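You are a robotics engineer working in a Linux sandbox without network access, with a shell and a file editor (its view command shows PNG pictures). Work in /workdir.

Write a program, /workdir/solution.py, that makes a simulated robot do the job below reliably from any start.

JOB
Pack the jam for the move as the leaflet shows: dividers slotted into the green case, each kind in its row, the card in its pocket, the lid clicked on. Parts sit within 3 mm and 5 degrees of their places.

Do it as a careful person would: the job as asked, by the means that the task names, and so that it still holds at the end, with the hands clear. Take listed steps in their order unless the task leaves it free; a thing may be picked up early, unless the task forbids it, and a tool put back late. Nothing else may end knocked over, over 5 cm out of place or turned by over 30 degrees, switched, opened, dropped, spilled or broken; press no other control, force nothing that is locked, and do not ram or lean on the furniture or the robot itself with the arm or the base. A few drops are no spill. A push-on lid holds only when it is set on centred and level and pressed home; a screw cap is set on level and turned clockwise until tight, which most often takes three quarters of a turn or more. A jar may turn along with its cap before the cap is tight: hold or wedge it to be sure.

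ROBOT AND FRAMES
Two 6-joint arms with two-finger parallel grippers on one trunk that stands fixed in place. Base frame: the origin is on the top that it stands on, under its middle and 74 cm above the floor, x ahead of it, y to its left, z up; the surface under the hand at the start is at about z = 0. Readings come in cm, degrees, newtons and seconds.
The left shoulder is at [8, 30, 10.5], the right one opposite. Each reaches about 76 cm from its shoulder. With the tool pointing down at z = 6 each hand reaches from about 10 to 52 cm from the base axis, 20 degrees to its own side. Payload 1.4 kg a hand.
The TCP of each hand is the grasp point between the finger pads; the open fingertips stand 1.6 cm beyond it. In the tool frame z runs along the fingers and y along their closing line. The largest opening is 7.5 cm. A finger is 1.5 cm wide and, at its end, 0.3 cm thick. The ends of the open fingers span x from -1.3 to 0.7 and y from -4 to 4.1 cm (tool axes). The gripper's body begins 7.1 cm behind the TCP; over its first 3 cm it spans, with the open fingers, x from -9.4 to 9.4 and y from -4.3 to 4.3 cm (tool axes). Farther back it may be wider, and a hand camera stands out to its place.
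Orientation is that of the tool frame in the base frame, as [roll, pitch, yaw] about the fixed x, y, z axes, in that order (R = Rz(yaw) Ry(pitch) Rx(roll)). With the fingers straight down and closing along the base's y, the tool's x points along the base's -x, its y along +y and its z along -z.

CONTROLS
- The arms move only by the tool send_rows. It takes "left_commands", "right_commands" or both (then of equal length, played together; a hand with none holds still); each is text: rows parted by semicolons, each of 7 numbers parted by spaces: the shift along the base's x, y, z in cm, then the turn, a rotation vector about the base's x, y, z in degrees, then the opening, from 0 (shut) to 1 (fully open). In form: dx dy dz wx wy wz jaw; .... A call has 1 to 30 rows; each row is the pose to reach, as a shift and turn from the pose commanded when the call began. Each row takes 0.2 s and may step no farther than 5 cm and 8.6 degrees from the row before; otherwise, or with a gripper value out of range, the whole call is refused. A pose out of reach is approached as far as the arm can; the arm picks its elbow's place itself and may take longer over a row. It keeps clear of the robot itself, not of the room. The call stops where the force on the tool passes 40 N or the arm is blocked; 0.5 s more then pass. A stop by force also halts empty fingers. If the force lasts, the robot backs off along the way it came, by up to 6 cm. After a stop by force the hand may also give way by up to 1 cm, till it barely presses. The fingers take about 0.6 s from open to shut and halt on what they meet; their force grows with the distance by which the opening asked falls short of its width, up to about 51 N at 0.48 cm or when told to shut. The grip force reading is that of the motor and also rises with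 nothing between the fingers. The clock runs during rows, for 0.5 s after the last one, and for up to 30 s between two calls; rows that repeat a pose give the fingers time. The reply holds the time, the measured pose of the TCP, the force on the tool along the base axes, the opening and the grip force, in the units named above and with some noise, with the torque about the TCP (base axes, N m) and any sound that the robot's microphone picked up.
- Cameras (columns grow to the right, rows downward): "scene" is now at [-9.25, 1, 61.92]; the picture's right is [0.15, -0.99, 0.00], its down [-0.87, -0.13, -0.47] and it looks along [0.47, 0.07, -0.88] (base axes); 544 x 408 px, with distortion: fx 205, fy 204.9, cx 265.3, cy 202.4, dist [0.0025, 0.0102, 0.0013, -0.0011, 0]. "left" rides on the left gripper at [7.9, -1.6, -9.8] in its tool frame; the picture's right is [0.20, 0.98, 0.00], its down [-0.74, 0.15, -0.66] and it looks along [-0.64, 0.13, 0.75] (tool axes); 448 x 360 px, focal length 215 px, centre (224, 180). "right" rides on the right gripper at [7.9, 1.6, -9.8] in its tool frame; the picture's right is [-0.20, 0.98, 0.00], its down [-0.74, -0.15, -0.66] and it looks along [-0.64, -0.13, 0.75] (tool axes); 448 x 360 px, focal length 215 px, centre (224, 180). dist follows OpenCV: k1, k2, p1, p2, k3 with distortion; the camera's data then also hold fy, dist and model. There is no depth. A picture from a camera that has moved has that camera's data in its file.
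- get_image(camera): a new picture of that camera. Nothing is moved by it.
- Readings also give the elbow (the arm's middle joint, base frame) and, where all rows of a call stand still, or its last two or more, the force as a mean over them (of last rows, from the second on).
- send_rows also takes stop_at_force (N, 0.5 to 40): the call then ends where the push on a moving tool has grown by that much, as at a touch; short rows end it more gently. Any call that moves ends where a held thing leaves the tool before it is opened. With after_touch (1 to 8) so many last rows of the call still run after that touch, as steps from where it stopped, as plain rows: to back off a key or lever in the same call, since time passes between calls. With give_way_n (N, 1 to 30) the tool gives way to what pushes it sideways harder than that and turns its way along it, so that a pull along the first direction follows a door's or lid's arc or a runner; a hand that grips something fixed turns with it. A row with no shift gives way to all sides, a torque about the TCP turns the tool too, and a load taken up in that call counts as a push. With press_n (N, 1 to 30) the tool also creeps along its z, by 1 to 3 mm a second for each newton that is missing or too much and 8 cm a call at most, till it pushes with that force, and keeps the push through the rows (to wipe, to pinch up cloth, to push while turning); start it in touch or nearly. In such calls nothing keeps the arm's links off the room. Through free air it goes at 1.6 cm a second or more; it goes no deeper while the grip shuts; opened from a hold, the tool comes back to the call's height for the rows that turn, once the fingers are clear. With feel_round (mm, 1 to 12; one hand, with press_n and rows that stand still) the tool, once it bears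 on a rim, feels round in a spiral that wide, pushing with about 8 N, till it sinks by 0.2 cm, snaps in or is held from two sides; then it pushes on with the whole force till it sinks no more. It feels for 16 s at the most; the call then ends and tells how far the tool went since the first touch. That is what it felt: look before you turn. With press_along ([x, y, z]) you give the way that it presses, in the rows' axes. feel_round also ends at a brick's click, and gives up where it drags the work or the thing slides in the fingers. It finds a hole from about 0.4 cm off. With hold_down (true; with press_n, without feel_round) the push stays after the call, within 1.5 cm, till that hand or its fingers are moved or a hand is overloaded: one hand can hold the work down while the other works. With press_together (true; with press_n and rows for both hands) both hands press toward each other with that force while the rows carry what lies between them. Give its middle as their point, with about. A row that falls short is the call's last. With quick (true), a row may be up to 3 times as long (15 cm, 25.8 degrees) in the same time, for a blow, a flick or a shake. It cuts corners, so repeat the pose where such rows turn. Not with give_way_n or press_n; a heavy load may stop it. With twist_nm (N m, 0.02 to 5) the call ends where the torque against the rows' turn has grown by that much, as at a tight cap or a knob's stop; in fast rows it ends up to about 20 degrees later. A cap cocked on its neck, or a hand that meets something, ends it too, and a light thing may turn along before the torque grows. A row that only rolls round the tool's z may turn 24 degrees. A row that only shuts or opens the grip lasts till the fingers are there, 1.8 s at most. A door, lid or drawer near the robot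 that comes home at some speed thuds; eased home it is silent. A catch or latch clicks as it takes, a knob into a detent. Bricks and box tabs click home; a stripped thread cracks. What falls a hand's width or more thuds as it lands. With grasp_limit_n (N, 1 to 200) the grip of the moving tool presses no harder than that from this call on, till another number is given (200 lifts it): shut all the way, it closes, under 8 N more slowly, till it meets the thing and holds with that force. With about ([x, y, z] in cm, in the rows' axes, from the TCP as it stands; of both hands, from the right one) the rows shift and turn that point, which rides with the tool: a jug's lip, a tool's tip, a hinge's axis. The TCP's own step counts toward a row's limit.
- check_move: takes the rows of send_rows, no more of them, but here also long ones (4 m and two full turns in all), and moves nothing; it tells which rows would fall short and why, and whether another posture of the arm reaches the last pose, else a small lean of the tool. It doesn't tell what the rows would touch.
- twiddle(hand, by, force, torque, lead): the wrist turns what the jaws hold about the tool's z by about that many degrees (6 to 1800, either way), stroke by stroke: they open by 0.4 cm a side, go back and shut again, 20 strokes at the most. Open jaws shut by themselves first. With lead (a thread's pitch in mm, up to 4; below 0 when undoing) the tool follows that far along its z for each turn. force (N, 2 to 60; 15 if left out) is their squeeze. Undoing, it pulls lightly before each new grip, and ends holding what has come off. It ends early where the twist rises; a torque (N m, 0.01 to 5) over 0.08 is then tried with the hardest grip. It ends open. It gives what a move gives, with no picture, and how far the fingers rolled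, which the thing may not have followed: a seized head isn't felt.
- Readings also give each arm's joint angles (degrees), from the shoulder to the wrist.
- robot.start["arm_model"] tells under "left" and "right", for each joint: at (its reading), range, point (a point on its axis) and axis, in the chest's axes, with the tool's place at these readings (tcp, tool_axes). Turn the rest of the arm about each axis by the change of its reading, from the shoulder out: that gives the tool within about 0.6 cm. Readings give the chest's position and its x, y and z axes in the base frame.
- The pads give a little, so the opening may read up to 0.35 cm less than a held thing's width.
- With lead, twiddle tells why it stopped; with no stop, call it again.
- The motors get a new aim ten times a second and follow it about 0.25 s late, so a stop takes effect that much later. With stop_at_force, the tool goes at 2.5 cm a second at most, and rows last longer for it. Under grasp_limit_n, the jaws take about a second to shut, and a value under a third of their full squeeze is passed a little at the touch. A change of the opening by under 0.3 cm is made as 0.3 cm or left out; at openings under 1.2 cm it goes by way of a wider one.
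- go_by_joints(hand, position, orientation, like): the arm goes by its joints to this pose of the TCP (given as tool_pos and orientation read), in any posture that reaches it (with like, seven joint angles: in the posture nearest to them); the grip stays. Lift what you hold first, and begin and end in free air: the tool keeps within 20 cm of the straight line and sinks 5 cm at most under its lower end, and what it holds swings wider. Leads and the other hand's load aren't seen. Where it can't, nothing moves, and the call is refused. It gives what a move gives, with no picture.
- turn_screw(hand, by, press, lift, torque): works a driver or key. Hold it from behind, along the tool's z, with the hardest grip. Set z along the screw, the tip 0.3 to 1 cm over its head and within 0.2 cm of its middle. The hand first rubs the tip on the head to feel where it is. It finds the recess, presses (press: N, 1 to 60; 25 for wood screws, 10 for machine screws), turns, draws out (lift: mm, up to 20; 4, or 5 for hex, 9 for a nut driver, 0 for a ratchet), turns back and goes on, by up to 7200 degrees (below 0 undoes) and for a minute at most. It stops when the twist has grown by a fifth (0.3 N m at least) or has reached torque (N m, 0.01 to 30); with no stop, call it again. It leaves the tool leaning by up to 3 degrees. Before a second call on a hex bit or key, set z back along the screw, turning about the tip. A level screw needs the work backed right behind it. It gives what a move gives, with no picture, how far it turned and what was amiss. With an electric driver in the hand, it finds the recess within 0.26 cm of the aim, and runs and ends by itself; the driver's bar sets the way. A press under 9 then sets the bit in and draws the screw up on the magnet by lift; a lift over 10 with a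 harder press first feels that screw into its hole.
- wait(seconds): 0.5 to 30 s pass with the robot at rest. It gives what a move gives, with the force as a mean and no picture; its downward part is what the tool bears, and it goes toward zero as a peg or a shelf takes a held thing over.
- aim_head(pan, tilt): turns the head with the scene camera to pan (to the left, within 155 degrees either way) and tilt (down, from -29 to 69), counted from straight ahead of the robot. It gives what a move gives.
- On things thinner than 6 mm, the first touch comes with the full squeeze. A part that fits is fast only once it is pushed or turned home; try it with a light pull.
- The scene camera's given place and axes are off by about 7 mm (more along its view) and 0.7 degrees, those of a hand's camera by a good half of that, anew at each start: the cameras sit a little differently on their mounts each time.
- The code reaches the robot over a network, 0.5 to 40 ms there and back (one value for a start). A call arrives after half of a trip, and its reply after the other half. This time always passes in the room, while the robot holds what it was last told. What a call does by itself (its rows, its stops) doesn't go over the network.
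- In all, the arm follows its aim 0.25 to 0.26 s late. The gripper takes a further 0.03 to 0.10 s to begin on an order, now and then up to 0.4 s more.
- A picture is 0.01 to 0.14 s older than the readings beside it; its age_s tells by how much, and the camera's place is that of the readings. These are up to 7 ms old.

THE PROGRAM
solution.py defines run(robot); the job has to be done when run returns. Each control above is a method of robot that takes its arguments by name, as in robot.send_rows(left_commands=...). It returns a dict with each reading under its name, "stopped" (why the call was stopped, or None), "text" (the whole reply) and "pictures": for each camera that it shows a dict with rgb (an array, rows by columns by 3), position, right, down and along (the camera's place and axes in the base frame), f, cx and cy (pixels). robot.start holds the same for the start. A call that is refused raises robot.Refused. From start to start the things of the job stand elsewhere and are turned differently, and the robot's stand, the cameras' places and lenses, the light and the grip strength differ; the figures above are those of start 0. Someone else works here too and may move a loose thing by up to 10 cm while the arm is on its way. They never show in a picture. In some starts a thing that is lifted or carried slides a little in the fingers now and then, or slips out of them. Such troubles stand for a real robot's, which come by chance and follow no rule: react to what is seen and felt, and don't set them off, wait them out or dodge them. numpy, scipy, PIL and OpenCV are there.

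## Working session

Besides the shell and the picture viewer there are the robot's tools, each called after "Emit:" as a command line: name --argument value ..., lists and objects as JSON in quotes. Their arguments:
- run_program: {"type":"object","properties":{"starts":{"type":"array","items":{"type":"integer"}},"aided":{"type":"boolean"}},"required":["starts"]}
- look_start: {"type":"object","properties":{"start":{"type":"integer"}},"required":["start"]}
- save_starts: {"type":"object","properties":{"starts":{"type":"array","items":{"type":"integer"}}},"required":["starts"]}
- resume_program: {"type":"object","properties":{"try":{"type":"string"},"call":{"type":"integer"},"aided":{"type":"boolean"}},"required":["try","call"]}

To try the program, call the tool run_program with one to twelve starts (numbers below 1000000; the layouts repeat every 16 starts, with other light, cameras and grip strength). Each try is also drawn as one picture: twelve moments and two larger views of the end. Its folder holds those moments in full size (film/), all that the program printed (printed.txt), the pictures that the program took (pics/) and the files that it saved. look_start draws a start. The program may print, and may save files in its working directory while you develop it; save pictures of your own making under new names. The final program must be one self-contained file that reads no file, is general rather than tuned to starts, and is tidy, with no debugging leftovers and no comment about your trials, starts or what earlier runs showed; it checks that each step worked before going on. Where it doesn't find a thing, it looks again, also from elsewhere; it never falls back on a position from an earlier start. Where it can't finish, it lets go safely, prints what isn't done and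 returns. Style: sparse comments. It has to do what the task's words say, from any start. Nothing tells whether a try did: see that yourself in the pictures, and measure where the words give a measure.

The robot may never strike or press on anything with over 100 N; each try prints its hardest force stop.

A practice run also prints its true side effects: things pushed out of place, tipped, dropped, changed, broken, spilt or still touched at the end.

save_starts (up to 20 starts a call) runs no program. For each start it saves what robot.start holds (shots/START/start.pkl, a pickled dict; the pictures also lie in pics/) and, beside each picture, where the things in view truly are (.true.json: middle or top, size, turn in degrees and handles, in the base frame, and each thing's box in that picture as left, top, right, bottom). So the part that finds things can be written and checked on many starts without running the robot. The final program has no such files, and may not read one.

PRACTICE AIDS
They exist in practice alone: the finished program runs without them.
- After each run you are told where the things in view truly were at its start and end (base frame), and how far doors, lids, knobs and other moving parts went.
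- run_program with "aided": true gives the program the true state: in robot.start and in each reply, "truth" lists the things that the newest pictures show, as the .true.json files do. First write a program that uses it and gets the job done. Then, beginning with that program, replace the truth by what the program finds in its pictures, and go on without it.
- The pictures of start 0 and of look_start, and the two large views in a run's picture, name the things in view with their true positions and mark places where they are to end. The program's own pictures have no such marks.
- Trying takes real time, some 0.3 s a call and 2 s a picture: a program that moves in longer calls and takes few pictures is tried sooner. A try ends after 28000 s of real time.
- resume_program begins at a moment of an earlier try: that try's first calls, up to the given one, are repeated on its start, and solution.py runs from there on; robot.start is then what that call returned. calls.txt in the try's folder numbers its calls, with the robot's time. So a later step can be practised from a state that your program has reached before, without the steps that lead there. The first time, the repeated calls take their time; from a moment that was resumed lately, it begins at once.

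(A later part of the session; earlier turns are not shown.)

```bash
cd /workdir && sed -n 400,770p src/job.py
```

```text
        arm.open_to(self.opening(thing))
        tool = thing.T @ grips.turns[turn] @ grips.tool[grip]
        self.hover(arm, shift(z=max(4.0, 10.3 - tool[2, 3])) @ tool, PAD)
        pic = self.follow_up(arm, base, 2.4)
        for jar in self.jars:
            if jar is not thing and jar.known and not jar.carrier and norm(jar.xy - thing.xy) < 13:
                self.sight(pic, jar, 1.2)

    def take(self, arm, thing, turn, grip):
        grips, base = usual(thing), thing.carrier or thing

        def tool(z=0.0):
            return shift(z=z) @ thing.T @ grips.turns[turn] @ grips.tool[grip]

        arm.line(tool(2.3), PAD)
        self.follow_up(arm, base)
        arm.settle(tool(2.3), PAD, 0.25, 2)
        arm.line(tool(), PAD, 1.0)
        self.follow_up(arm, base)
        if arm.settle(tool(), PAD, 0.15, 2) > 0.6:
            arm.failures.append(tool())
            raise Trouble('the fingers do not get down to the %s' % thing.name)
        bottom = thing.bottom
        self.grasp(arm, thing, thing.T @ grips.turns[turn], grips)
        thing.ready = True
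        if base is self.case:
            arm.line(shift(z=RIM + 0.5 - bottom) @ arm.T, thing.local[:3, 3], 1.0)
        self.rise(arm, 8.0)
        self.check_load(arm, arm.look(), True)

    def grasp(self, arm, thing, T, grips, grip=0):
        """Shuts the fingers on a thing at pose T; the pads centre it and square it up."""
        pads, opening = inv(arm.T) @ T @ grips.pads[grip], arm.width
        arm.open_to(0, grips.squeeze)
        if abs(arm.width - grips.width) > 0.6 or arm.width < 0.08:
            arm.open_to(opening)
            raise Trouble('the fingers miss the %s' % thing.name) if thing.carrier in self.arms else Lost(thing)
        pitch = np.degrees(np.arctan2(pads[0, 2], pads[2, 2]))
        thing.ride(arm, pose(spin(1, pitch), pads[:3, 3] * [1, 0, 1]) @ inv(grips.pads[grip]))
        arm.held, arm.held_width, arm.lift = thing, arm.width, WEIGHTS[thing.name]

    def seize(self, arm, thing, grips, turn, grip):
        """Closes in on a thing that lies askew or in the other hand, along the fingers."""
        def tool(back):
            return thing.T @ grips.turns[turn] @ grips.tool[grip] @ shift(z=-back)

        arm.open_to(grips.opening + (thing.carrier in self.arms))
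        self.hover(arm, tool(7), PAD)
        first = thing.local
        try:
            for spread, back in ((1.0, 5), (0.5, 3.5), (0.3, 1.3), (0.15, 1.3)):
                thing.local = self.pinpoint(arm.look(), thing, spread, first if spread == 0.5 else None)
                if arm.settle(tool(back), PAD, 0.2, 2) > (0.8 if spread < 0.2 else 1.2):
                    raise Trouble('the fingers do not get to the %s' % thing.name)
            arm.line(tool(-0.3 if grips.sink and apply(thing.T, thing.middle)[2] < 1 else 0), PAD, 0.5)
            self.grasp(arm, thing, thing.T @ grips.turns[turn], grips, grip)
        except Trouble:
            arm.failures.append(tool(0))
            arm.line(arm.T @ shift(z=-5), PAD, 1.0)
            raise
        thing.ready = grips.usual and thing not in self.jars

    def rescue(self, thing):
        cost, arm, grips, turn, grip = self.plan_rescue(thing, thing.T)
        if np.isinf(cost):
            return self.drag(thing)
        self.make_way(arm)
        self.seize(arm, thing, grips, turn, grip)
        arm.line(shift(z=1.8) @ arm.T, PAD, 0.5)
        self.rise(arm, 8.0)
        if grips.usual:
            self.check_load(arm, arm.look(), True)

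    def drag(self, thing):
        arm, tool, move = self.plan_drag(thing)
        self.make_way(arm)
        arm.open_to(0)
        self.hover(arm, shift(z=7) @ tool, TIP)
        for spread, height in ((1.0, 4), (0.5, 1)):
            before, thing.local = apply(thing.T, thing.middle), self.pinpoint(arm.look(), thing, spread)
            tool = pose(p=apply(thing.T, thing.middle) - before) @ tool
            arm.settle(shift(z=height) @ tool, TIP, 0.3, 1)
        arm.lift = -4.0
        try:
            for T in (tool, move @ tool):
                arm.line(shift(z=-0.3) @ T, TIP, 0.6)
        finally:
            arm.lift, thing.local = 0.0, move @ thing.local
            thing.lose()
        self.look_around()

    def hand_over(self, giver, sites):
        taker, thing = next(arm for arm in self.arms if arm is not giver), giver.held
        offer, grips, turn, grip = self.plan_handover(giver, taker, sites)
        taker.park()
        giver.travel(offer)
        self.seize(taker, thing, grips, turn, grip)
        giver.held, giver.lift = None, 0.0
        giver.open_to(giver.width + 1.5)
        giver.line(giver.T @ shift(z=-7), PAD, 1.0)
        giver.park()

    def put(self, arm, site):
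        thing = arm.held
        cost = self.rate_put(arm, thing, site, True)
        if np.isinf(cost.min()):
            raise Trouble('the %s cannot be set down as it is held' % thing.name)
        turn = usual(thing).turns[cost.argmin()]

        def at(z, aside=(0, 0), cant=0):
            """The tool's pose and pivot that hold the thing's foot, or its lower corner, at height z over the site."""
            corner = shift(np.sign(cant) * thing.bulk[0][0])
            T = shift(z=z - site.seat) @ site.T @ shift(*aside) @ corner @ pose(spin(1, cant)) @ inv(corner)
            return T @ turn @ inv(thing.local), thing.local[:3, 3]

        self.make_way(arm)
        self.hover(arm, *at(max(site.clear + 1, 8)))
        if site.carrier:
            self.insert(arm, site, at)
        if thing is self.lid and site.carrier:
            self.press_lid(arm)
        else:
            self.set_down(arm, site, at)
        self.let_go(arm, site)
        for _ in range(3 if thing in self.jars and site.carrier else 0):
            off, share = self.misfit(arm, thing, site)
            if share < 0.4 or norm(off[:2]) < 0.15:
                break
            self.grasp(arm, thing, site.T @ twist(off) @ turn, usual(thing))
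            self.set_down(arm, site, at)
            self.let_go(arm, site)
        self.rise(arm, max(10.0, apply(arm.T, PAD)[2] + 3))
        if site.carrier:
            self.check_seat(arm, thing, site)

    def insert(self, arm, site, at):
        """Lines the load up over its seat and feels it in, a little aside where it catches.

        Into a tight mouth it goes corner first; then it is drawn against that end and set straight.
        """
        thing, z, cants = arm.held, max(site.entry - 1.2, site.seat + 0.2), np.array([0, 1, -1]) * site.cant
        tools = np.array([at(z, cant=cant)[0] for cant in cants])
        cant = cants[(self.rate(arm, tools, 2, 4, arm.width, [thing, self.case]) + [20, 0, 0]).argmin()]
        ahead = np.array([np.sign(cant), 0])

        def look(doubt=False):
            self.check_load(arm, self.follow_up(arm, self.case), doubt and thing in self.plates, doubt)

        look(thing in self.plates)
        arm.settle(*at(site.clear + 0.8), 0.4, 2)
        for attempt, aside in enumerate(site.lead + self.ASIDES):
            mouth = aside - 0.5 * ahead
            arm.line(*at(site.entry + 0.6, mouth, cant), 1.0)
            for doubt in (attempt > 0, False):
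                look(doubt)
                arm.settle(*at(site.entry + 0.6, mouth, cant), 0.06 if thing in self.plates else 0.1)
            arm.line(*at(z, mouth, cant), 0.5)
            if thing.bottom > (z + site.entry) / 2:
                continue
            if cant:
                arm.line(*at(z, aside + 0.1 * ahead, cant), 0.5)
                arm.line(*at(z, 0.25 * ahead), 0.5)
            if thing is not self.lid:
                arm.line(*at(site.seat + 0.4), 1.0)
            if thing.T[2, 3] < site.seat + 1.1:
                return look()
        raise Trouble('the %s does not go in' % thing.name)

    def set_down(self, arm, site, at):
        """Lowers the load onto its seat; a jar is set down again until it stands in the middle."""
        thing, aside = arm.held, np.zeros(2)
        centred = thing in self.jars and site.carrier
        for _ in range(4):
            arm.lift = WEIGHTS[thing.name]
            arm.line(*at(site.seat + 0.4, aside), 1.0)
            within = 0.08 if centred else 0.3
            if thing.bottom > site.seat + 1.3 or arm.settle(*at(site.seat + 0.3, aside), within, 2) > 1:
                raise Trouble('something is in the way of the %s' % thing.name)
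            arm.lift = 0.0
            arm.line(*at(site.seat - 0.2, aside), 0.5)
            off, share = self.misfit(arm, thing, site) if centred else (None, 0)
            if share < 0.4 or norm(off[:2]) < 0.11:
                return
            aside = np.clip(aside - 0.7 * off[:2], -0.5, 0.5)

    def let_go(self, arm, site):
        thing, arm.held, arm.lift = arm.held, None, 0.0
        arm.open_to(release(usual(thing).width))
        if site.carrier:
            thing.ride(site.carrier, site.local)
        else:
            thing.stand(site.T, (0.3, 0.3, 1))

    def check_seat(self, arm, thing, site):
        """Counts a site as filled once its thing is seen there; one that is off is set again."""
        off, share = self.misfit(arm, thing, site)
        for wish in self.VIEWS[:3]:
            if share < 0.4:
                arm.travel(self.view(arm, self.case.xy, *wish))
                off, share = self.misfit(arm, thing, site)
        if share < 0.4:
            raise Lost(thing, 'is not seen in its place')
        thing.ride(site.carrier, site.local @ twist(off))
        site.tries += 1
        if thing is self.lid or norm(off[:3]) < (0.2 if thing in self.jars else 0.3) or site.tries > 2:
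            site.thing = thing

    def press_lid(self, arm):
        """Presses harder and harder until the lid snaps on, then tries it with a light pull."""
        self.heard, force = '', 0.0
        arm.lift, arm.bias = 0.0, np.zeros(6)
        rest = np.tile(arm.solve(shift(z=LID_SEAT + 0.1 - self.lid.T[2, 3]) @ arm.T), (5, 1))
        while force < 36 and 'snap' not in self.heard:
            if arm.send(rest, -np.linspace(force, force + 4, 5)):
                force = 0.0
                break
            force += 4
        arm.send(rest, np.linspace(-force, 0, 5))
        height = self.lid.T[2, 3]
        arm.send(rest, np.linspace(2, 5, 5))
        held = self.lid.T[2, 3] - height < 0.45
        arm.send(rest)
        if not held:
            raise Trouble('the lid does not click on')

    # The job

    def pass_on(self, arm, sites):
        """Puts the load in a site; if its grip is unfit for that, on the table or into the other hand."""
        thing = arm.held
        costs = [self.rate_put(arm, thing, site, True).min() for site in sites]
        if thing.ready and np.isfinite(min(costs)):
            return self.put(arm, sites[np.argmin(costs)])
        stopover = thing not in self.plates and self.stopover_for_load(arm, sites)
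        return self.put(arm, stopover) if stopover else self.hand_over(arm, sites)

    def bring(self, things, sites):
        """Takes one of the things one step toward one of the sites."""
        for thing in things:
            if thing.carrier in self.arms:
                return self.pass_on(thing.carrier, sites)
        for thing in things:
            if thing.carrier is Table:
                return self.rescue(thing)
        for thing, site in itertools.product(things, sites):
            if thing.carrier is self.case and not site.tries and np.allclose(thing.local, site.local, atol=0.1):
                arm = self.onlooker(self.case.xy)
                arm.travel(self.view(arm, self.case.xy, *self.VIEWS[0]))
                return self.check_seat(arm, thing, site)
        plan = self.plan(things, sites)
        if plan[0] > 9 and not things[0].carrier:
            self.look_around()
            plan = min(self.plan(things, sites), self.relay(things, sites), key=lambda p: p[0])
        if np.isinf(plan[0]):
            raise Trouble('no arm can bring the %s' % things[0].name)
        _, arm, thing, site, turn, grip = plan
        self.approach(arm, thing, turn, grip)
        self.take(arm, thing, turn, grip)
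        self.put(arm, site)

    def steps(self):
        case, plates = self.case, self.plates
        places = [flat(0, CELL / 2), flat(0, -CELL / 2), flat(CELL / 2, 0, 90), flat(-CELL / 2, 0, 90)]
        for plate, place in zip(plates, places):
            yield [plate], [Site(case, place @ shift(z=FLOOR), RIM, RIM)]
        yield plates[4:], [Site(case, flat(0, POCKET, 0, FLOOR), 3.1, RIM, -0.15, 13)]
        for name, row in zip(KINDS, (CELL, 0, -CELL)):
            yield ([jar for jar in self.jars if jar.name == name],
                   [Site(case, flat(x, row, 0, FLOOR), RIM, FLOOR + JAR_TOP) for x in (-CELL, 0, CELL)])
        yield [self.lid], [Site(case, flat(0, 0, 0, LID_SEAT), RIM + 0.3, FLOOR + JAR_TOP)]

    def prepare(self):
        for arm in self.arms:
            arm.calibrate_camera()
        before = self.scene_pictures()
        self.find_table(before)
        self.find_case(before)
        for arm in self.arms:
            arm.park()
        for arm in self.arms:
            if not (self.case.known and self.calibrate(arm)):
                self.find_case(self.scene_pictures())
                if not (self.case.known and self.calibrate(arm)):
                    raise Trouble('the case is not found')
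        pictures = self.scene_pictures()
        self.head = self.calibrate_head(pictures)
        for pic in before + pictures:
            pic.T = pic.T @ self.head
        self.find_table(pictures)
        self.survey(before + pictures)

    def look_around(self):
        """Finds everything anew; what the parked arms hide is sought with the arms elsewhere."""
        pictures, loose = [], [self.lid] + self.plates + self.jars
        carriers = {self.case} | {plate.carrier for plate in self.plates} & {self.rack}
        for bearing in (100, 45, 0):
            for arm in self.arms:
                with contextlib.suppress(Trouble):
                    self.rise(arm, 9.0 if arm.held else 12.5)
                arm.park(bearing)
            pictures += self.scene_pictures()
            self.survey(pictures)
            if all(thing.known for thing in carriers) and all(thing.known or thing.seen for thing in loose):
                break
        for thing in loose:
            if thing.carrier is self.rack and self.rack.seen and not self.rack.known:
                thing.lose()
            if thing.seen and not thing.known:
                self.locate(thing, pictures[:3])

    def fill(self, things, sites):
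        trouble, troubles = None, 0
        for _ in range(10 + 6 * len(sites)):
            try:
                if trouble:
                    self.recover(trouble, things)
                loose = [t for t in things if t in self.present() and all(site.thing is not t for site in sites)]
                if not loose or not self.case.known:
                    raise Trouble('the %s is not found' % (self.case if loose else things[0]).name)
                self.bring([t for t in loose if t.carrier is self.case] or loose, [s for s in sites if not s.thing])
                trouble = None
            except Trouble as error:
                trouble, troubles = error, troubles + 1
                if troubles > 4 + len(sites):
                    break
            if all(site.thing for site in sites):
                return
        raise trouble or Trouble('the %s does not stay in its place' % things[0].name)

    def recover(self, trouble, things):
        lost = [thing for thing in self.things if thing.carrier is Table]
        if isinstance(trouble, Lost) and trouble.thing is self.rack:
            others = any(plate.carrier is self.rack for plate in self.plates if plate not in things)
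            lost += things + [self.rack] * others
        elif isinstance(trouble, Lost):
            lost.append(trouble.thing)
        for thing in lost:
            thing.lose()
        self.look_around()

    def finish(self):
        """Sets down whatever a hand still holds, and clears the hands."""
        for arm in self.arms:
            with contextlib.suppress(Trouble, self.robot.Refused):
                stopover = arm.held and self.stopover_for_load(arm, [])
                if stopover:
                    self.put(arm, stopover)
            with contextlib.suppress(Trouble, self.robot.Refused):
                if arm.held:
                    arm.line(shift(z=-arm.held.bottom) @ arm.T, PAD, 0.5)
                    arm.drop()
                self.rise(arm, 10.0)
                arm.park()


def run(robot):
    packer = Packer(robot)
    steps = list(packer.steps())
    try:
        packer.prepare()
        while steps:
            packer.fill(*steps[0])
            steps.pop(0)
    except (Trouble, robot.Refused) as trouble:
        print('Stopped: %s. Not in place: %s.' % (trouble, ', '.join(things[0].name for things, _ in steps)))
    finally:
        packer.finish()
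```

```bash
cd /workdir && cat src/vis.py src/things.py
```

```text
# ---------------------------------------------------------------- colours

def chroma(c):
    return np.log((c[..., 0] + 6) / (c[..., 1] + 6)), np.log((c[..., 2] + 6) / (c[..., 1] + 6))


def green(c):
    r, b = chroma(c)
    return ramp(-r, -0.04, 0.16) * ramp(b, 0.08, 0.0)


def blue(c):
    r, b = chroma(c)
    return ramp(b - r, 0.0, 0.4) * ramp(-r, -0.06, 0.04) * ramp(b, -0.04, 0.04)


def red(c):
    r, b = chroma(c)
    return ramp(r + 0.5 * b, 0.1, 0.35) * ramp(b, 0.1, 0.02)


def yellow(c):
    r, b = chroma(c)
    glare = ramp(c @ [-1, 2, -1], 22, 40) * ramp(c[..., 0], 225, 248)
    return np.maximum(ramp(-r - 0.5 * b, 0.03, 0.18) * ramp(r, -0.1, -0.02) * ramp(-b, 0.28, 0.42), glare)


def purple(c):
    r, b = chroma(c)
    return ramp(b, 0.0, 0.14) * ramp(r, -0.02, 0.07)


def pale(c):
    r, b = chroma(c)
    return ramp(b, -0.34, -0.12) * ramp(np.abs(r - 0.05), 0.3, 0.15) * ramp(b, 0.15, 0.05)


def hue(c):
    """Any change of this marks an edge."""
    return np.stack(chroma(c) + (0.5 * bright(c),), -1) * 1.5


def bright(c):
    return np.log(c.mean(-1) + 8)


def jam(c):
    return -0.8 * np.log(c[..., 2] + 15)


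def ink(c):
    return np.log(c.min(-1) + 25)


def dark(c):
    return -np.log(c.max(-1) + 25)


# ---------------------------------------------------------------- pictures

class Picture:
    def __init__(self, shot):
        self.rgb = shot['rgb'].astype(np.float32)
        self.f = np.array([shot['f'], shot.get('fy', shot['f'])])
        self.centre = np.array([shot['cx'], shot['cy']]) - 0.5
        self.dist = np.array(shot.get('dist', np.zeros(5)), float)
        axes = Rotation.from_matrix(np.c_[shot['right'], shot['down'], shot['along']])
        self.T = pose(axes.as_matrix(), shot['position'])
        self.size = np.array(self.rgb.shape[1::-1])
        self.hidden, self.arm = np.zeros(self.rgb.shape[:2], np.uint8), None

    def distort(self, xy):
        if not self.dist.any():
            return xy
        k1, k2, p1, p2, k3 = self.dist[:5]
        x, y = xy[..., 0], xy[..., 1]
        r2 = np.minimum(x * x + y * y, 4)
        g = 1 + r2 * (k1 + r2 * (k2 + r2 * k3))
        return np.stack([x * g + 2 * p1 * x * y + p2 * (r2 + 2 * x * x),
                         y * g + 2 * p2 * x * y + p1 * (r2 + 2 * y * y)], -1)

    def project(self, points):
        """Pixels of points given in the camera's frame."""
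        return self.distort(points[..., :2] / np.maximum(points[..., 2:], 0.3)) * self.f + self.centre

    def pixels(self, points):
        return self.project(apply(inv(self.T), points))

    def rays(self, uv):
        xy = want = (uv - self.centre) / self.f
        for _ in range(8 if self.dist.any() else 0):
            xy = xy + want - self.distort(xy)
        return np.concatenate([xy, np.ones(xy.shape[:-1] + (1,))], -1)

    def on_plane(self, uv, z):
        d = self.rays(uv) @ self.T[:3, :3].T
        return self.T[:3, 3] + d * ((z - self.T[2, 3]) / np.minimum(d[..., 2], -1e-3))[..., None]

    def sample(self, uv, image=None):
        image = self.rgb if image is None else image
        grid = uv.reshape(len(uv), -1, 2).astype(np.float32)
        values = cv2.remap(image, grid, None, cv2.INTER_LINEAR, borderMode=cv2.BORDER_REPLICATE)
        return values.reshape(uv.shape[:-1] + image.shape[2:])

    def shows(self, uv, border=2):
        inside = ((uv >= border) & (uv <= self.size - 1 - border)).all(-1)
        ij = np.clip(np.rint(uv), 0, self.size - 1).astype(int)
        return inside & (self.hidden[ij[..., 1], ij[..., 0]] == 0)

    def hull(self, points):
        return cv2.convexHull(np.rint(np.clip(self.project(points), -5000, 5000)).astype(np.int32))

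    def hide(self, points, margin):
        """Marks the convex hull of points in the camera's frame as covered."""
        cv2.fillConvexPoly(self.hidden, self.hull(points), 1)
        cv2.polylines(self.hidden, [self.hull(points)], True, 1, 2 * margin + 1)

    def unveiled(self, points):
        """A copy without the haze of a clear sheet that spans points in the camera's frame."""
        pic, mask = copy.copy(self), cv2.fillConvexPoly(np.zeros_like(self.hidden), self.hull(points), 1)
        veil = np.percentile(self.rgb[(mask > 0) & (self.hidden == 0)], 12, axis=0)
        pic.rgb = np.where(mask[..., None], np.clip((self.rgb - 0.85 * veil) * 2, 0, 255), self.rgb).astype(np.float32)
        return pic

    def edges(self, uv, normal, key, reach):
        """Distance along each normal to where `key` drops, and how clear that drop is."""
        reach = np.ceil(reach)
        s = np.arange(-reach - 4, reach + 4.1, 0.5)
        line = uv[:, None] + s[:, None] * normal[:, None]
        side = normal[:, None, ::-1] * [1, -1]
        profile = sum(self.sample(line + t * side) for t in (-1, 0, 1)) / 3
        value, seen = key(profile), self.shows(line, 0)
        n, i = len(s) - 16, np.arange(len(uv))
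        drop = sum(value[:, 8 - k:8 - k + n] - value[:, 8 + k:8 + k + n] for k in (1, 2, 3, 4)) / 4
        drop = norm(drop) if drop.ndim == 3 else drop
        drop = drop * (seen[:, 4:4 + n] & seen[:, 12:12 + n])
        k = np.argmax(drop * (1 - 0.5 * (s[8:-8] / reach) ** 2), 1)
        # The place itself comes from the slope of the light, which blur does not shift.
        window = (profile[i[:, None], k[:, None] + np.arange(17)] / 255) ** 2.2
        level = np.einsum('nsc,nc->ns', window, window[:, 3:6].mean(1) - window[:, 11:14].mean(1))
        slope = np.maximum(level[:, :-2] - level[:, 2:], 0)
        slope /= slope.max(1, keepdims=True) + 1e-12
        at, x = np.zeros(len(uv)), np.arange(-7, 8) * 0.5
        for _ in range(4):
            w = slope ** 2 * np.exp(-0.5 * ((x - at[:, None]) / 1.2) ** 2) + 1e-9
            at = (w * x).sum(1) / w.sum(1)
        return s[k + 8] + at, drop[i, k] * (np.abs(at) < 2.5)


class Fit:
    """Fits parameters x, zero on average with covariance `prior`, so that outlines meet edges.

    outlines(x, close) lists (key, points, normals); place(x) is the pose of the points in the camera.
    """

    def __init__(self, pic, outlines, place, prior, reaches, x=None):
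        L = np.linalg.cholesky(prior)
        self.x = np.zeros(len(L)) if x is None else x
        self.cov, self.share, self.count = prior, 0.0, 0
        for reach in reaches:
            groups = [g for g in outlines(self.x, reach <= 3) if len(g[1])]
            if not groups:
                self.share, self.count = 0.0, 0
                return
            points, normals = (np.vstack([g[i] for g in groups]) for i in (1, 2))

            def across(x):
                return (pic.project(apply(place(x), points)) * normals).sum(1)

            found = np.hstack([pic.edges(pic.project(apply(place(self.x), p)), n, key, reach)
                               for key, p, n in groups])
            want, trust = across(self.x) + found[0], ramp(found[1], 0.08, 0.3)
            for scale in (1, 0.5, 0.25, 0.2):
                now = across(self.x)
                J = np.stack([across(self.x + d) - now for d in L.T * 1e-3], 1) * 1e3
                miss = want - now
                w = trust / (1 + (miss / max(scale * reach, 0.6)) ** 2) ** 2 / max(0.9, 0.3 * reach) ** 2
                H = J.T @ (w[:, None] * J) + np.eye(len(L))
                self.x = self.x + L @ np.linalg.solve(H, J.T @ (w * miss) - np.linalg.solve(L, self.x))
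            good = (trust > 0.3) & (np.abs(want - across(self.x)) < 1.1)
            self.cov, self.share, self.count = L @ np.linalg.inv(H) @ L.T, good.mean(), good.sum()


# ---------------------------------------------------------------- shapes

def picture_normals(pic, T, points, ways):
    """Pixels of edge points, the edges' normals there, and whether the edges are usable."""
    P = apply(T, points)
    uv = pic.project(P)
    along = pic.project(P + 0.05 * ways @ T[:3, :3].T) - uv
    length = norm(along) + 1e-9
    usable = (P[:, 2] > 2) & pic.shows(uv) & (length * P[:, 2] > 0.005 * pic.f[0])
    return uv, along[:, ::-1] * [1, -1] / length[:, None], usable


def middles(length, spacing):
    """The middles of equal pieces of a length, as fractions of it."""
    count = max(round(length / spacing), 1)
    return (np.arange(count) + 0.5) / count


class Boxes:
    """A shape of one colour, made of boxes (x0, x1, y0, y1, z0, z1)."""

    def __init__(self, boxes, key, spacing=0.5, usable=None, crease=None, close=None, clear=False, rounding=0.0):
        boxes = np.array(boxes, float) + np.tile([rounding, -rounding], 3)
        self.lo, self.hi, self.key, self.crease = boxes[:, 0::2], boxes[:, 1::2], key, crease
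        self.close, self.clear, self.rounding = close or key, clear, rounding
        points, ways = [], []
        for lo, hi in zip(self.lo, self.hi):
            for way in np.eye(3):
                n = int((hi - lo) @ way / spacing) or int(close is not None)
                for u, v in ((0, 0), (0, 1), (1, 0), (1, 1)):
                    corner = u * np.roll(way, 1) + v * np.roll(way, 2)
                    points.append(lo + (hi - lo) * (corner + np.outer(np.arange(n) + 0.5, way) / max(n, 1)))
                    ways.append(np.tile(way, (n, 1)))
        points, ways = np.vstack(points), np.vstack(ways)
        keep = usable(points) if usable else slice(None)
        self.points, self.ways = points[keep], ways[keep]

    def hits(self, T, rays):
        """Depth and face axis that camera rays meet; T is the shape's pose in the camera."""
        origin, d = inv(T)[:3, 3], rays @ T[:3, :3]
        d = np.where(np.abs(d) < 1e-9, 1e-9, d)[:, None]
        a, b = (self.lo - origin) / d, (self.hi - origin) / d
        near = np.minimum(a, b)
        t = near.max(2)
        t = np.where((t < np.maximum(a, b).min(2)) & (t > 0), t, np.inf)
        i, k = np.arange(len(rays)), t.argmin(1)
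        return t[i, k], near[i, k].argmax(1)

    def depth(self, T, rays):
        return self.hits(T, rays)[0]

    def surface(self, spacing):
        """For each part, points on it and their outward normals, as long as the area that they stand for."""
        points, normals, lo, size = [], [], self.lo[0] - self.rounding, self.hi[0] - self.lo[0] + 2 * self.rounding
        for axis, side in itertools.product(range(3), (0, 1)):
            cuts = [[side] if i == axis else middles(size[i], spacing) for i in range(3)]
            face = lo + size * np.array(list(itertools.product(*cuts)))
            points.append(face)
            area = size.prod() / size[axis] / len(face)
            normals.append(np.tile(np.eye(3)[axis] * (2 * side - 1) * area, (len(face), 1)))
        return [(np.vstack(points), np.vstack(normals))]

    def outline(self, pic, T, close):
        """Visible edges as (key, points, picture normals that point out of the key)."""
        uv, n, ok = picture_normals(pic, T, self.points, self.ways)
        z = apply(T, self.points)[:, 2]
        ok[ok] = self.depth(T, pic.rays(uv[ok])) > z[ok] - 0.03
        points, uv, n, z = self.points[ok], uv[ok], n[ok], z[ok]
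        depth, face = map(np.array, zip(*[self.hits(T, pic.rays(uv + s * n)) for s in (-1.6, -0.1, 0.1, 1.6)]))
        hit = np.isfinite(depth)
        groups = [(self.close if close else self.key, hit[1] & ~hit[2] & ~hit[3], hit[2] & ~hit[1] & ~hit[0])]
        if self.crease and tilt(pic.T @ T) < 40:
            top = (face == 2) & (np.abs(depth - z) < 0.8)
            wall = hit & (face != 2) & self.crease(points)
            groups.append((bright, top[:2].all(0) & wall[2:].all(0), top[2:].all(0) & wall[:2].all(0)))
        groups = [(key, a | b, np.where(a[:, None], n, -n)) for key, a, b in groups]
        out = np.c_[groups[0][2], -(groups[0][2] * pic.rays(uv)[:, :2]).sum(1)]
        points = points + self.rounding * (out / norm(out)[:, None]) @ T[:3, :3]
        return [(key, points[used], normals[used]) for key, used, normals in groups]


class Round:
    """A jar: cylinders (radius, z0, z1) on one axis, the last of them the cap."""

    def __init__(self, cylinders, key):
        self.radius, self.z0, self.z1 = np.array(cylinders, float).T
        self.key, self.clear = key, False

    def depths(self, T, rays):
        origin, d = inv(T)[:3, 3], rays @ T[:3, :3]
        a, b = (d[:, :2] ** 2).sum(1)[:, None] + 1e-12, (d[:, :2] @ origin[:2])[:, None]
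        room = b * b - a * (origin[:2] @ origin[:2] - self.radius ** 2)
        root = np.sqrt(np.maximum(room, 0))
        ends = [(z - origin[2]) / (d[:, 2:] + 1e-12) for z in (self.z0, self.z1)]
        near = np.maximum((-b - root) / a, np.minimum(*ends))
        far = np.minimum((-b + root) / a, np.maximum(*ends))
        return np.where((room > 0) & (near < far) & (near > 0), near, np.inf)

    def depth(self, T, rays):
        return self.depths(T, rays).min(1)

    def surface(self, spacing):
        parts = []
        for radius, z0, z1, end in zip(self.radius, self.z0, self.z1, (-1, 1)):
            ring = spin(2, 360 * middles(2 * np.pi * radius, spacing))[:, :, 0]
            wall = (ring * radius + UP * (z0 + (z1 - z0) * middles(z1 - z0, spacing))[:, None, None]).reshape(-1, 3)
            count = int(np.pi * (radius / spacing) ** 2)
            disc = spin(2, 137.5 * np.arange(count))[:, :, 0] * radius * np.sqrt(middles(count, 1))[:, None]
            normals = [wall * [1, 1, 0] * 2 * np.pi * (z1 - z0) / len(wall),
                       np.tile(UP * end * np.pi * radius ** 2 / count, (count, 1))]
            parts.append((np.vstack([wall, disc + UP * (z1 if end > 0 else z0)]), np.vstack(normals)))
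        return parts

    def outline(self, pic, T, close):
        eye, ring = inv(T)[:3, 3], spin(2, np.arange(0, 360, 5))[:, :, 0]
        top, neck, radius = self.z1[-1], self.z0[-1], self.radius[-1]
        wall, face = ring @ eye > radius, eye[2] > top
        spread = np.degrees(np.arccos(min(radius / (norm(eye[:2]) + 1e-6), 1)))
        flanks = spin(2, np.degrees(np.arctan2(eye[1], eye[0])) + np.array([spread, -spread]))[:, :, 0]

        def edge(key, out, r, z, inward, width=0.0):
            """Edge points whose key lies toward `inward`, in a band at least `width` pixels wide."""
            points = out * r + np.multiply.outer(z, UP)
            ways = np.tile(UP, (len(out), 1)) if np.ndim(z) else np.cross(UP, out)
            uv, n, ok = picture_normals(pic, T, points, ways)
            band = (n * (uv - pic.project(apply(T, points + inward)))).sum(1)
            ok &= np.abs(band) > width
            return hue if close else key, points[ok], (n * np.sign(band)[:, None])[ok]

        def flank(key, r, heights):
            out = np.repeat(flanks, len(heights), 0)
            return edge(key, out, r, np.tile(heights, 2), -out, 0 if spread > 30 else np.inf)

        rim = ring[wall != face]
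        groups = [edge(self.key, rim, radius - 0.02, top - 0.05, -rim if face else -UP),
                  flank(self.key, radius, np.linspace(neck + 0.2, top - 0.3, 4)),
                  flank(jam, self.radius[0] - 0.02, np.linspace(1.5, neck - 0.9, 7)),
                  edge(hue, ring[wall & (eye[2] > neck - 2)], radius, neck, 1.1 * UP, 4.5)]
        return groups + [edge(hue, ring[wall & face], radius - 0.02, top - 0.05, -1.1 * UP, 4.5)] * close


# ---------------------------------------------------------------- the things of the job

FLOOR, RIM, CELL, POCKET = 0.4, 5.2, 5.9, -10.27
JAR_TOP, LID_TOP, HANDLE_TOP, LID_SEAT = 6.8, 3.24, 5.6, 4.35
RACK_FLOOR, RACK_TOP = 0.8, 2.2


def frame(inner, outer, z0, z1):
    return [(-outer, outer, inner, outer, z0, z1), (-outer, outer, -outer, -inner, z0, z1),
            (inner, outer, -outer, outer, z0, z1), (-outer, -inner, -outer, outer, z0, z1)]


def plate(length, height, key):
    return Boxes([(-length / 2, length / 2, -0.15, 0.15, 0, height)], key, 0.35, close=hue,
                 crease=lambda p: (p[:, 2] == height) & (np.abs(p[:, 1]) > 0.1))


KINDS = {'cherry jar': red, 'peach jar': yellow, 'fig jar': purple}
SHAPES = {'case': [Boxes(frame(8.7, 8.95, 0, RIM) + frame(8.95, 9.6, 4.05, 4.33) + frame(8.95, 9.19, 4.33, 4.85)
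                         + [(-8.95, 8.95, -8.95, 8.95, 0, FLOOR), (-3.6, 3.6, -10.72, -8.95, 0, 2.9)], green,
                         usable=lambda p: p[:, 2] > 0.5,
                         crease=lambda p: (np.abs(p[:, :2]).max(1) < 8.71) & (p[:, 2] > 5))],
          'rack': [Boxes([(-5, 5, -7.5, 7.5, 0, RACK_TOP)], None)],
          'white divider': [plate(17.2, 4.4, pale)], 'blue divider': [plate(17.2, 4.4, blue)],
          'card': [plate(6.4, 6.8, red)],
          'lid': [Boxes([(-3.52, 3.52, -0.8, 0.8, LID_TOP, HANDLE_TOP)], green, 0.3, close=hue, rounding=0.42),
                  Boxes([(-9.57, 9.57, -9.57, 9.57, 0, LID_TOP)], pale, usable=lambda p: p[:, 2] == LID_TOP,
                        clear=True)],
          **{name: [Round([(2.45, 0, 5.6), (2.25, 5.6, JAR_TOP)], key)] for name, key in KINDS.items()}}

# The room a thing takes: blocks of half length, half width, height and rounding of the plan.
BULK = {'case': [(9.6, 9.6, 4.85, 0), (8.95, 8.95, RIM, 0), (3.6, 10.7, 3, 0)],
        'rack': [(5, 7.5, RACK_TOP, 0)],
        'white divider': [(8.6, 0.15, 4.4, 0)], 'blue divider': [(8.6, 0.15, 4.4, 0)],
        'card': [(3.2, 0.15, 6.8, 0)],
        'lid': [(9.6, 9.6, LID_TOP, 0), (3.5, 0.8, HANDLE_TOP, 0)],
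        **dict.fromkeys(KINDS, [(0, 0, 5.7, 2.45), (0, 0, JAR_TOP, 2.25)])}
WEIGHTS = {'lid': 1.8, 'card': 0.1, 'white divider': 0.2, 'blue divider': 0.2, **dict.fromkeys(KINDS, 1.25)}


def skin(block):
    """Points round the foot and the top of a block."""
    a, b, height, radius = block
    if radius:
        plan = spin(2, np.arange(0, 360, 30))[:, :, 0] * radius
    else:
        xs, ys = (np.linspace(-h, h, int(h / 1.2) + 2) for h in (a, b))
        plan = np.array([(x, y, 0) for x in xs for y in ys if x in xs[[0, -1]] or y in ys[[0, -1]]])
    return np.vstack([plan, plan + UP * height])


def distance(points, T, block):
    a, b, height, radius = block
    p = (points - T[:3, 3]) @ T[:3, :3]
    x, y, z = np.abs(p[..., 0]) - a, np.abs(p[..., 1]) - b, np.abs(p[..., 2] - height / 2) - height / 2
    plan = np.hypot(np.maximum(x, 0), np.maximum(y, 0)) + np.minimum(np.maximum(x, y), 0) - radius
    return np.hypot(np.maximum(plan, 0), np.maximum(z, 0)) + np.minimum(np.maximum(plan, z), 0)


class Belief:
    """One Gaussian over the arms' errors and the places of the things on the table."""

    def __init__(self):
        self.x, self.P = np.zeros(0), np.zeros((0, 0))

    def add(self, mean, sigma):
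        slot = len(self.x) + np.arange(len(mean))
        self.x, self.P = np.r_[self.x, mean], np.pad(self.P, (0, len(mean)))
        self.loosen(slot, sigma)
        return slot

    def loosen(self, slot, sigma):
        self.P[slot, slot] += np.square(sigma)

    def fade(self, slot, keep, sigma):
        self.x[slot] *= keep
        self.P[slot] *= keep
        self.P[:, slot] *= keep
        self.loosen(slot, np.multiply(sigma, np.sqrt(1 - keep ** 2)))

    def update(self, G, prior, fit):
        gain = self.P @ G.T @ np.linalg.inv(prior)
        self.x = self.x + gain @ fit.x
        self.P = self.P - gain @ (prior - fit.cov) @ gain.T
        self.P = (self.P + self.P.T) / 2


class Table:
    name, T = 'table', np.eye(4)


class Thing:
    """Stands on the table, or rides at `local` on a carrier: the rack, the case, a hand, or the Table if askew."""

    def __init__(self, belief, name):
        self.belief, self.name, self.shapes, self.bulk = belief, name, SHAPES[name], BULK[name]
        self.skin, self.middle = skin(self.bulk[0]), UP * self.bulk[-1][2] / 2
        self.slot = belief.add(np.zeros(3), np.ones(3))
        self.carrier, self.local = None, None
        self.known = self.seen = self.ready = False

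    @property
    def T(self):
        return self.carrier.T @ self.local if self.carrier else flat(*self.belief.x[self.slot])

    @property
    def xy(self):
        return apply(self.T, self.middle)[:2]

    @property
    def bottom(self):
        return apply(self.T, self.skin)[:, 2].min()

    def stand(self, spot, sigma):
        self.belief.fade(self.slot, 0.0, sigma)
        self.belief.x[self.slot] = spot[0, 3], spot[1, 3], heading(spot)
        self.carrier, self.known = None, True

    def ride(self, carrier, local):
        self.carrier, self.local, self.known = carrier, local, True

    def lose(self):
        self.stand(flat(*self.xy, heading(self.T)), (3, 3, 20))
        self.known, self.seen = False, True
```

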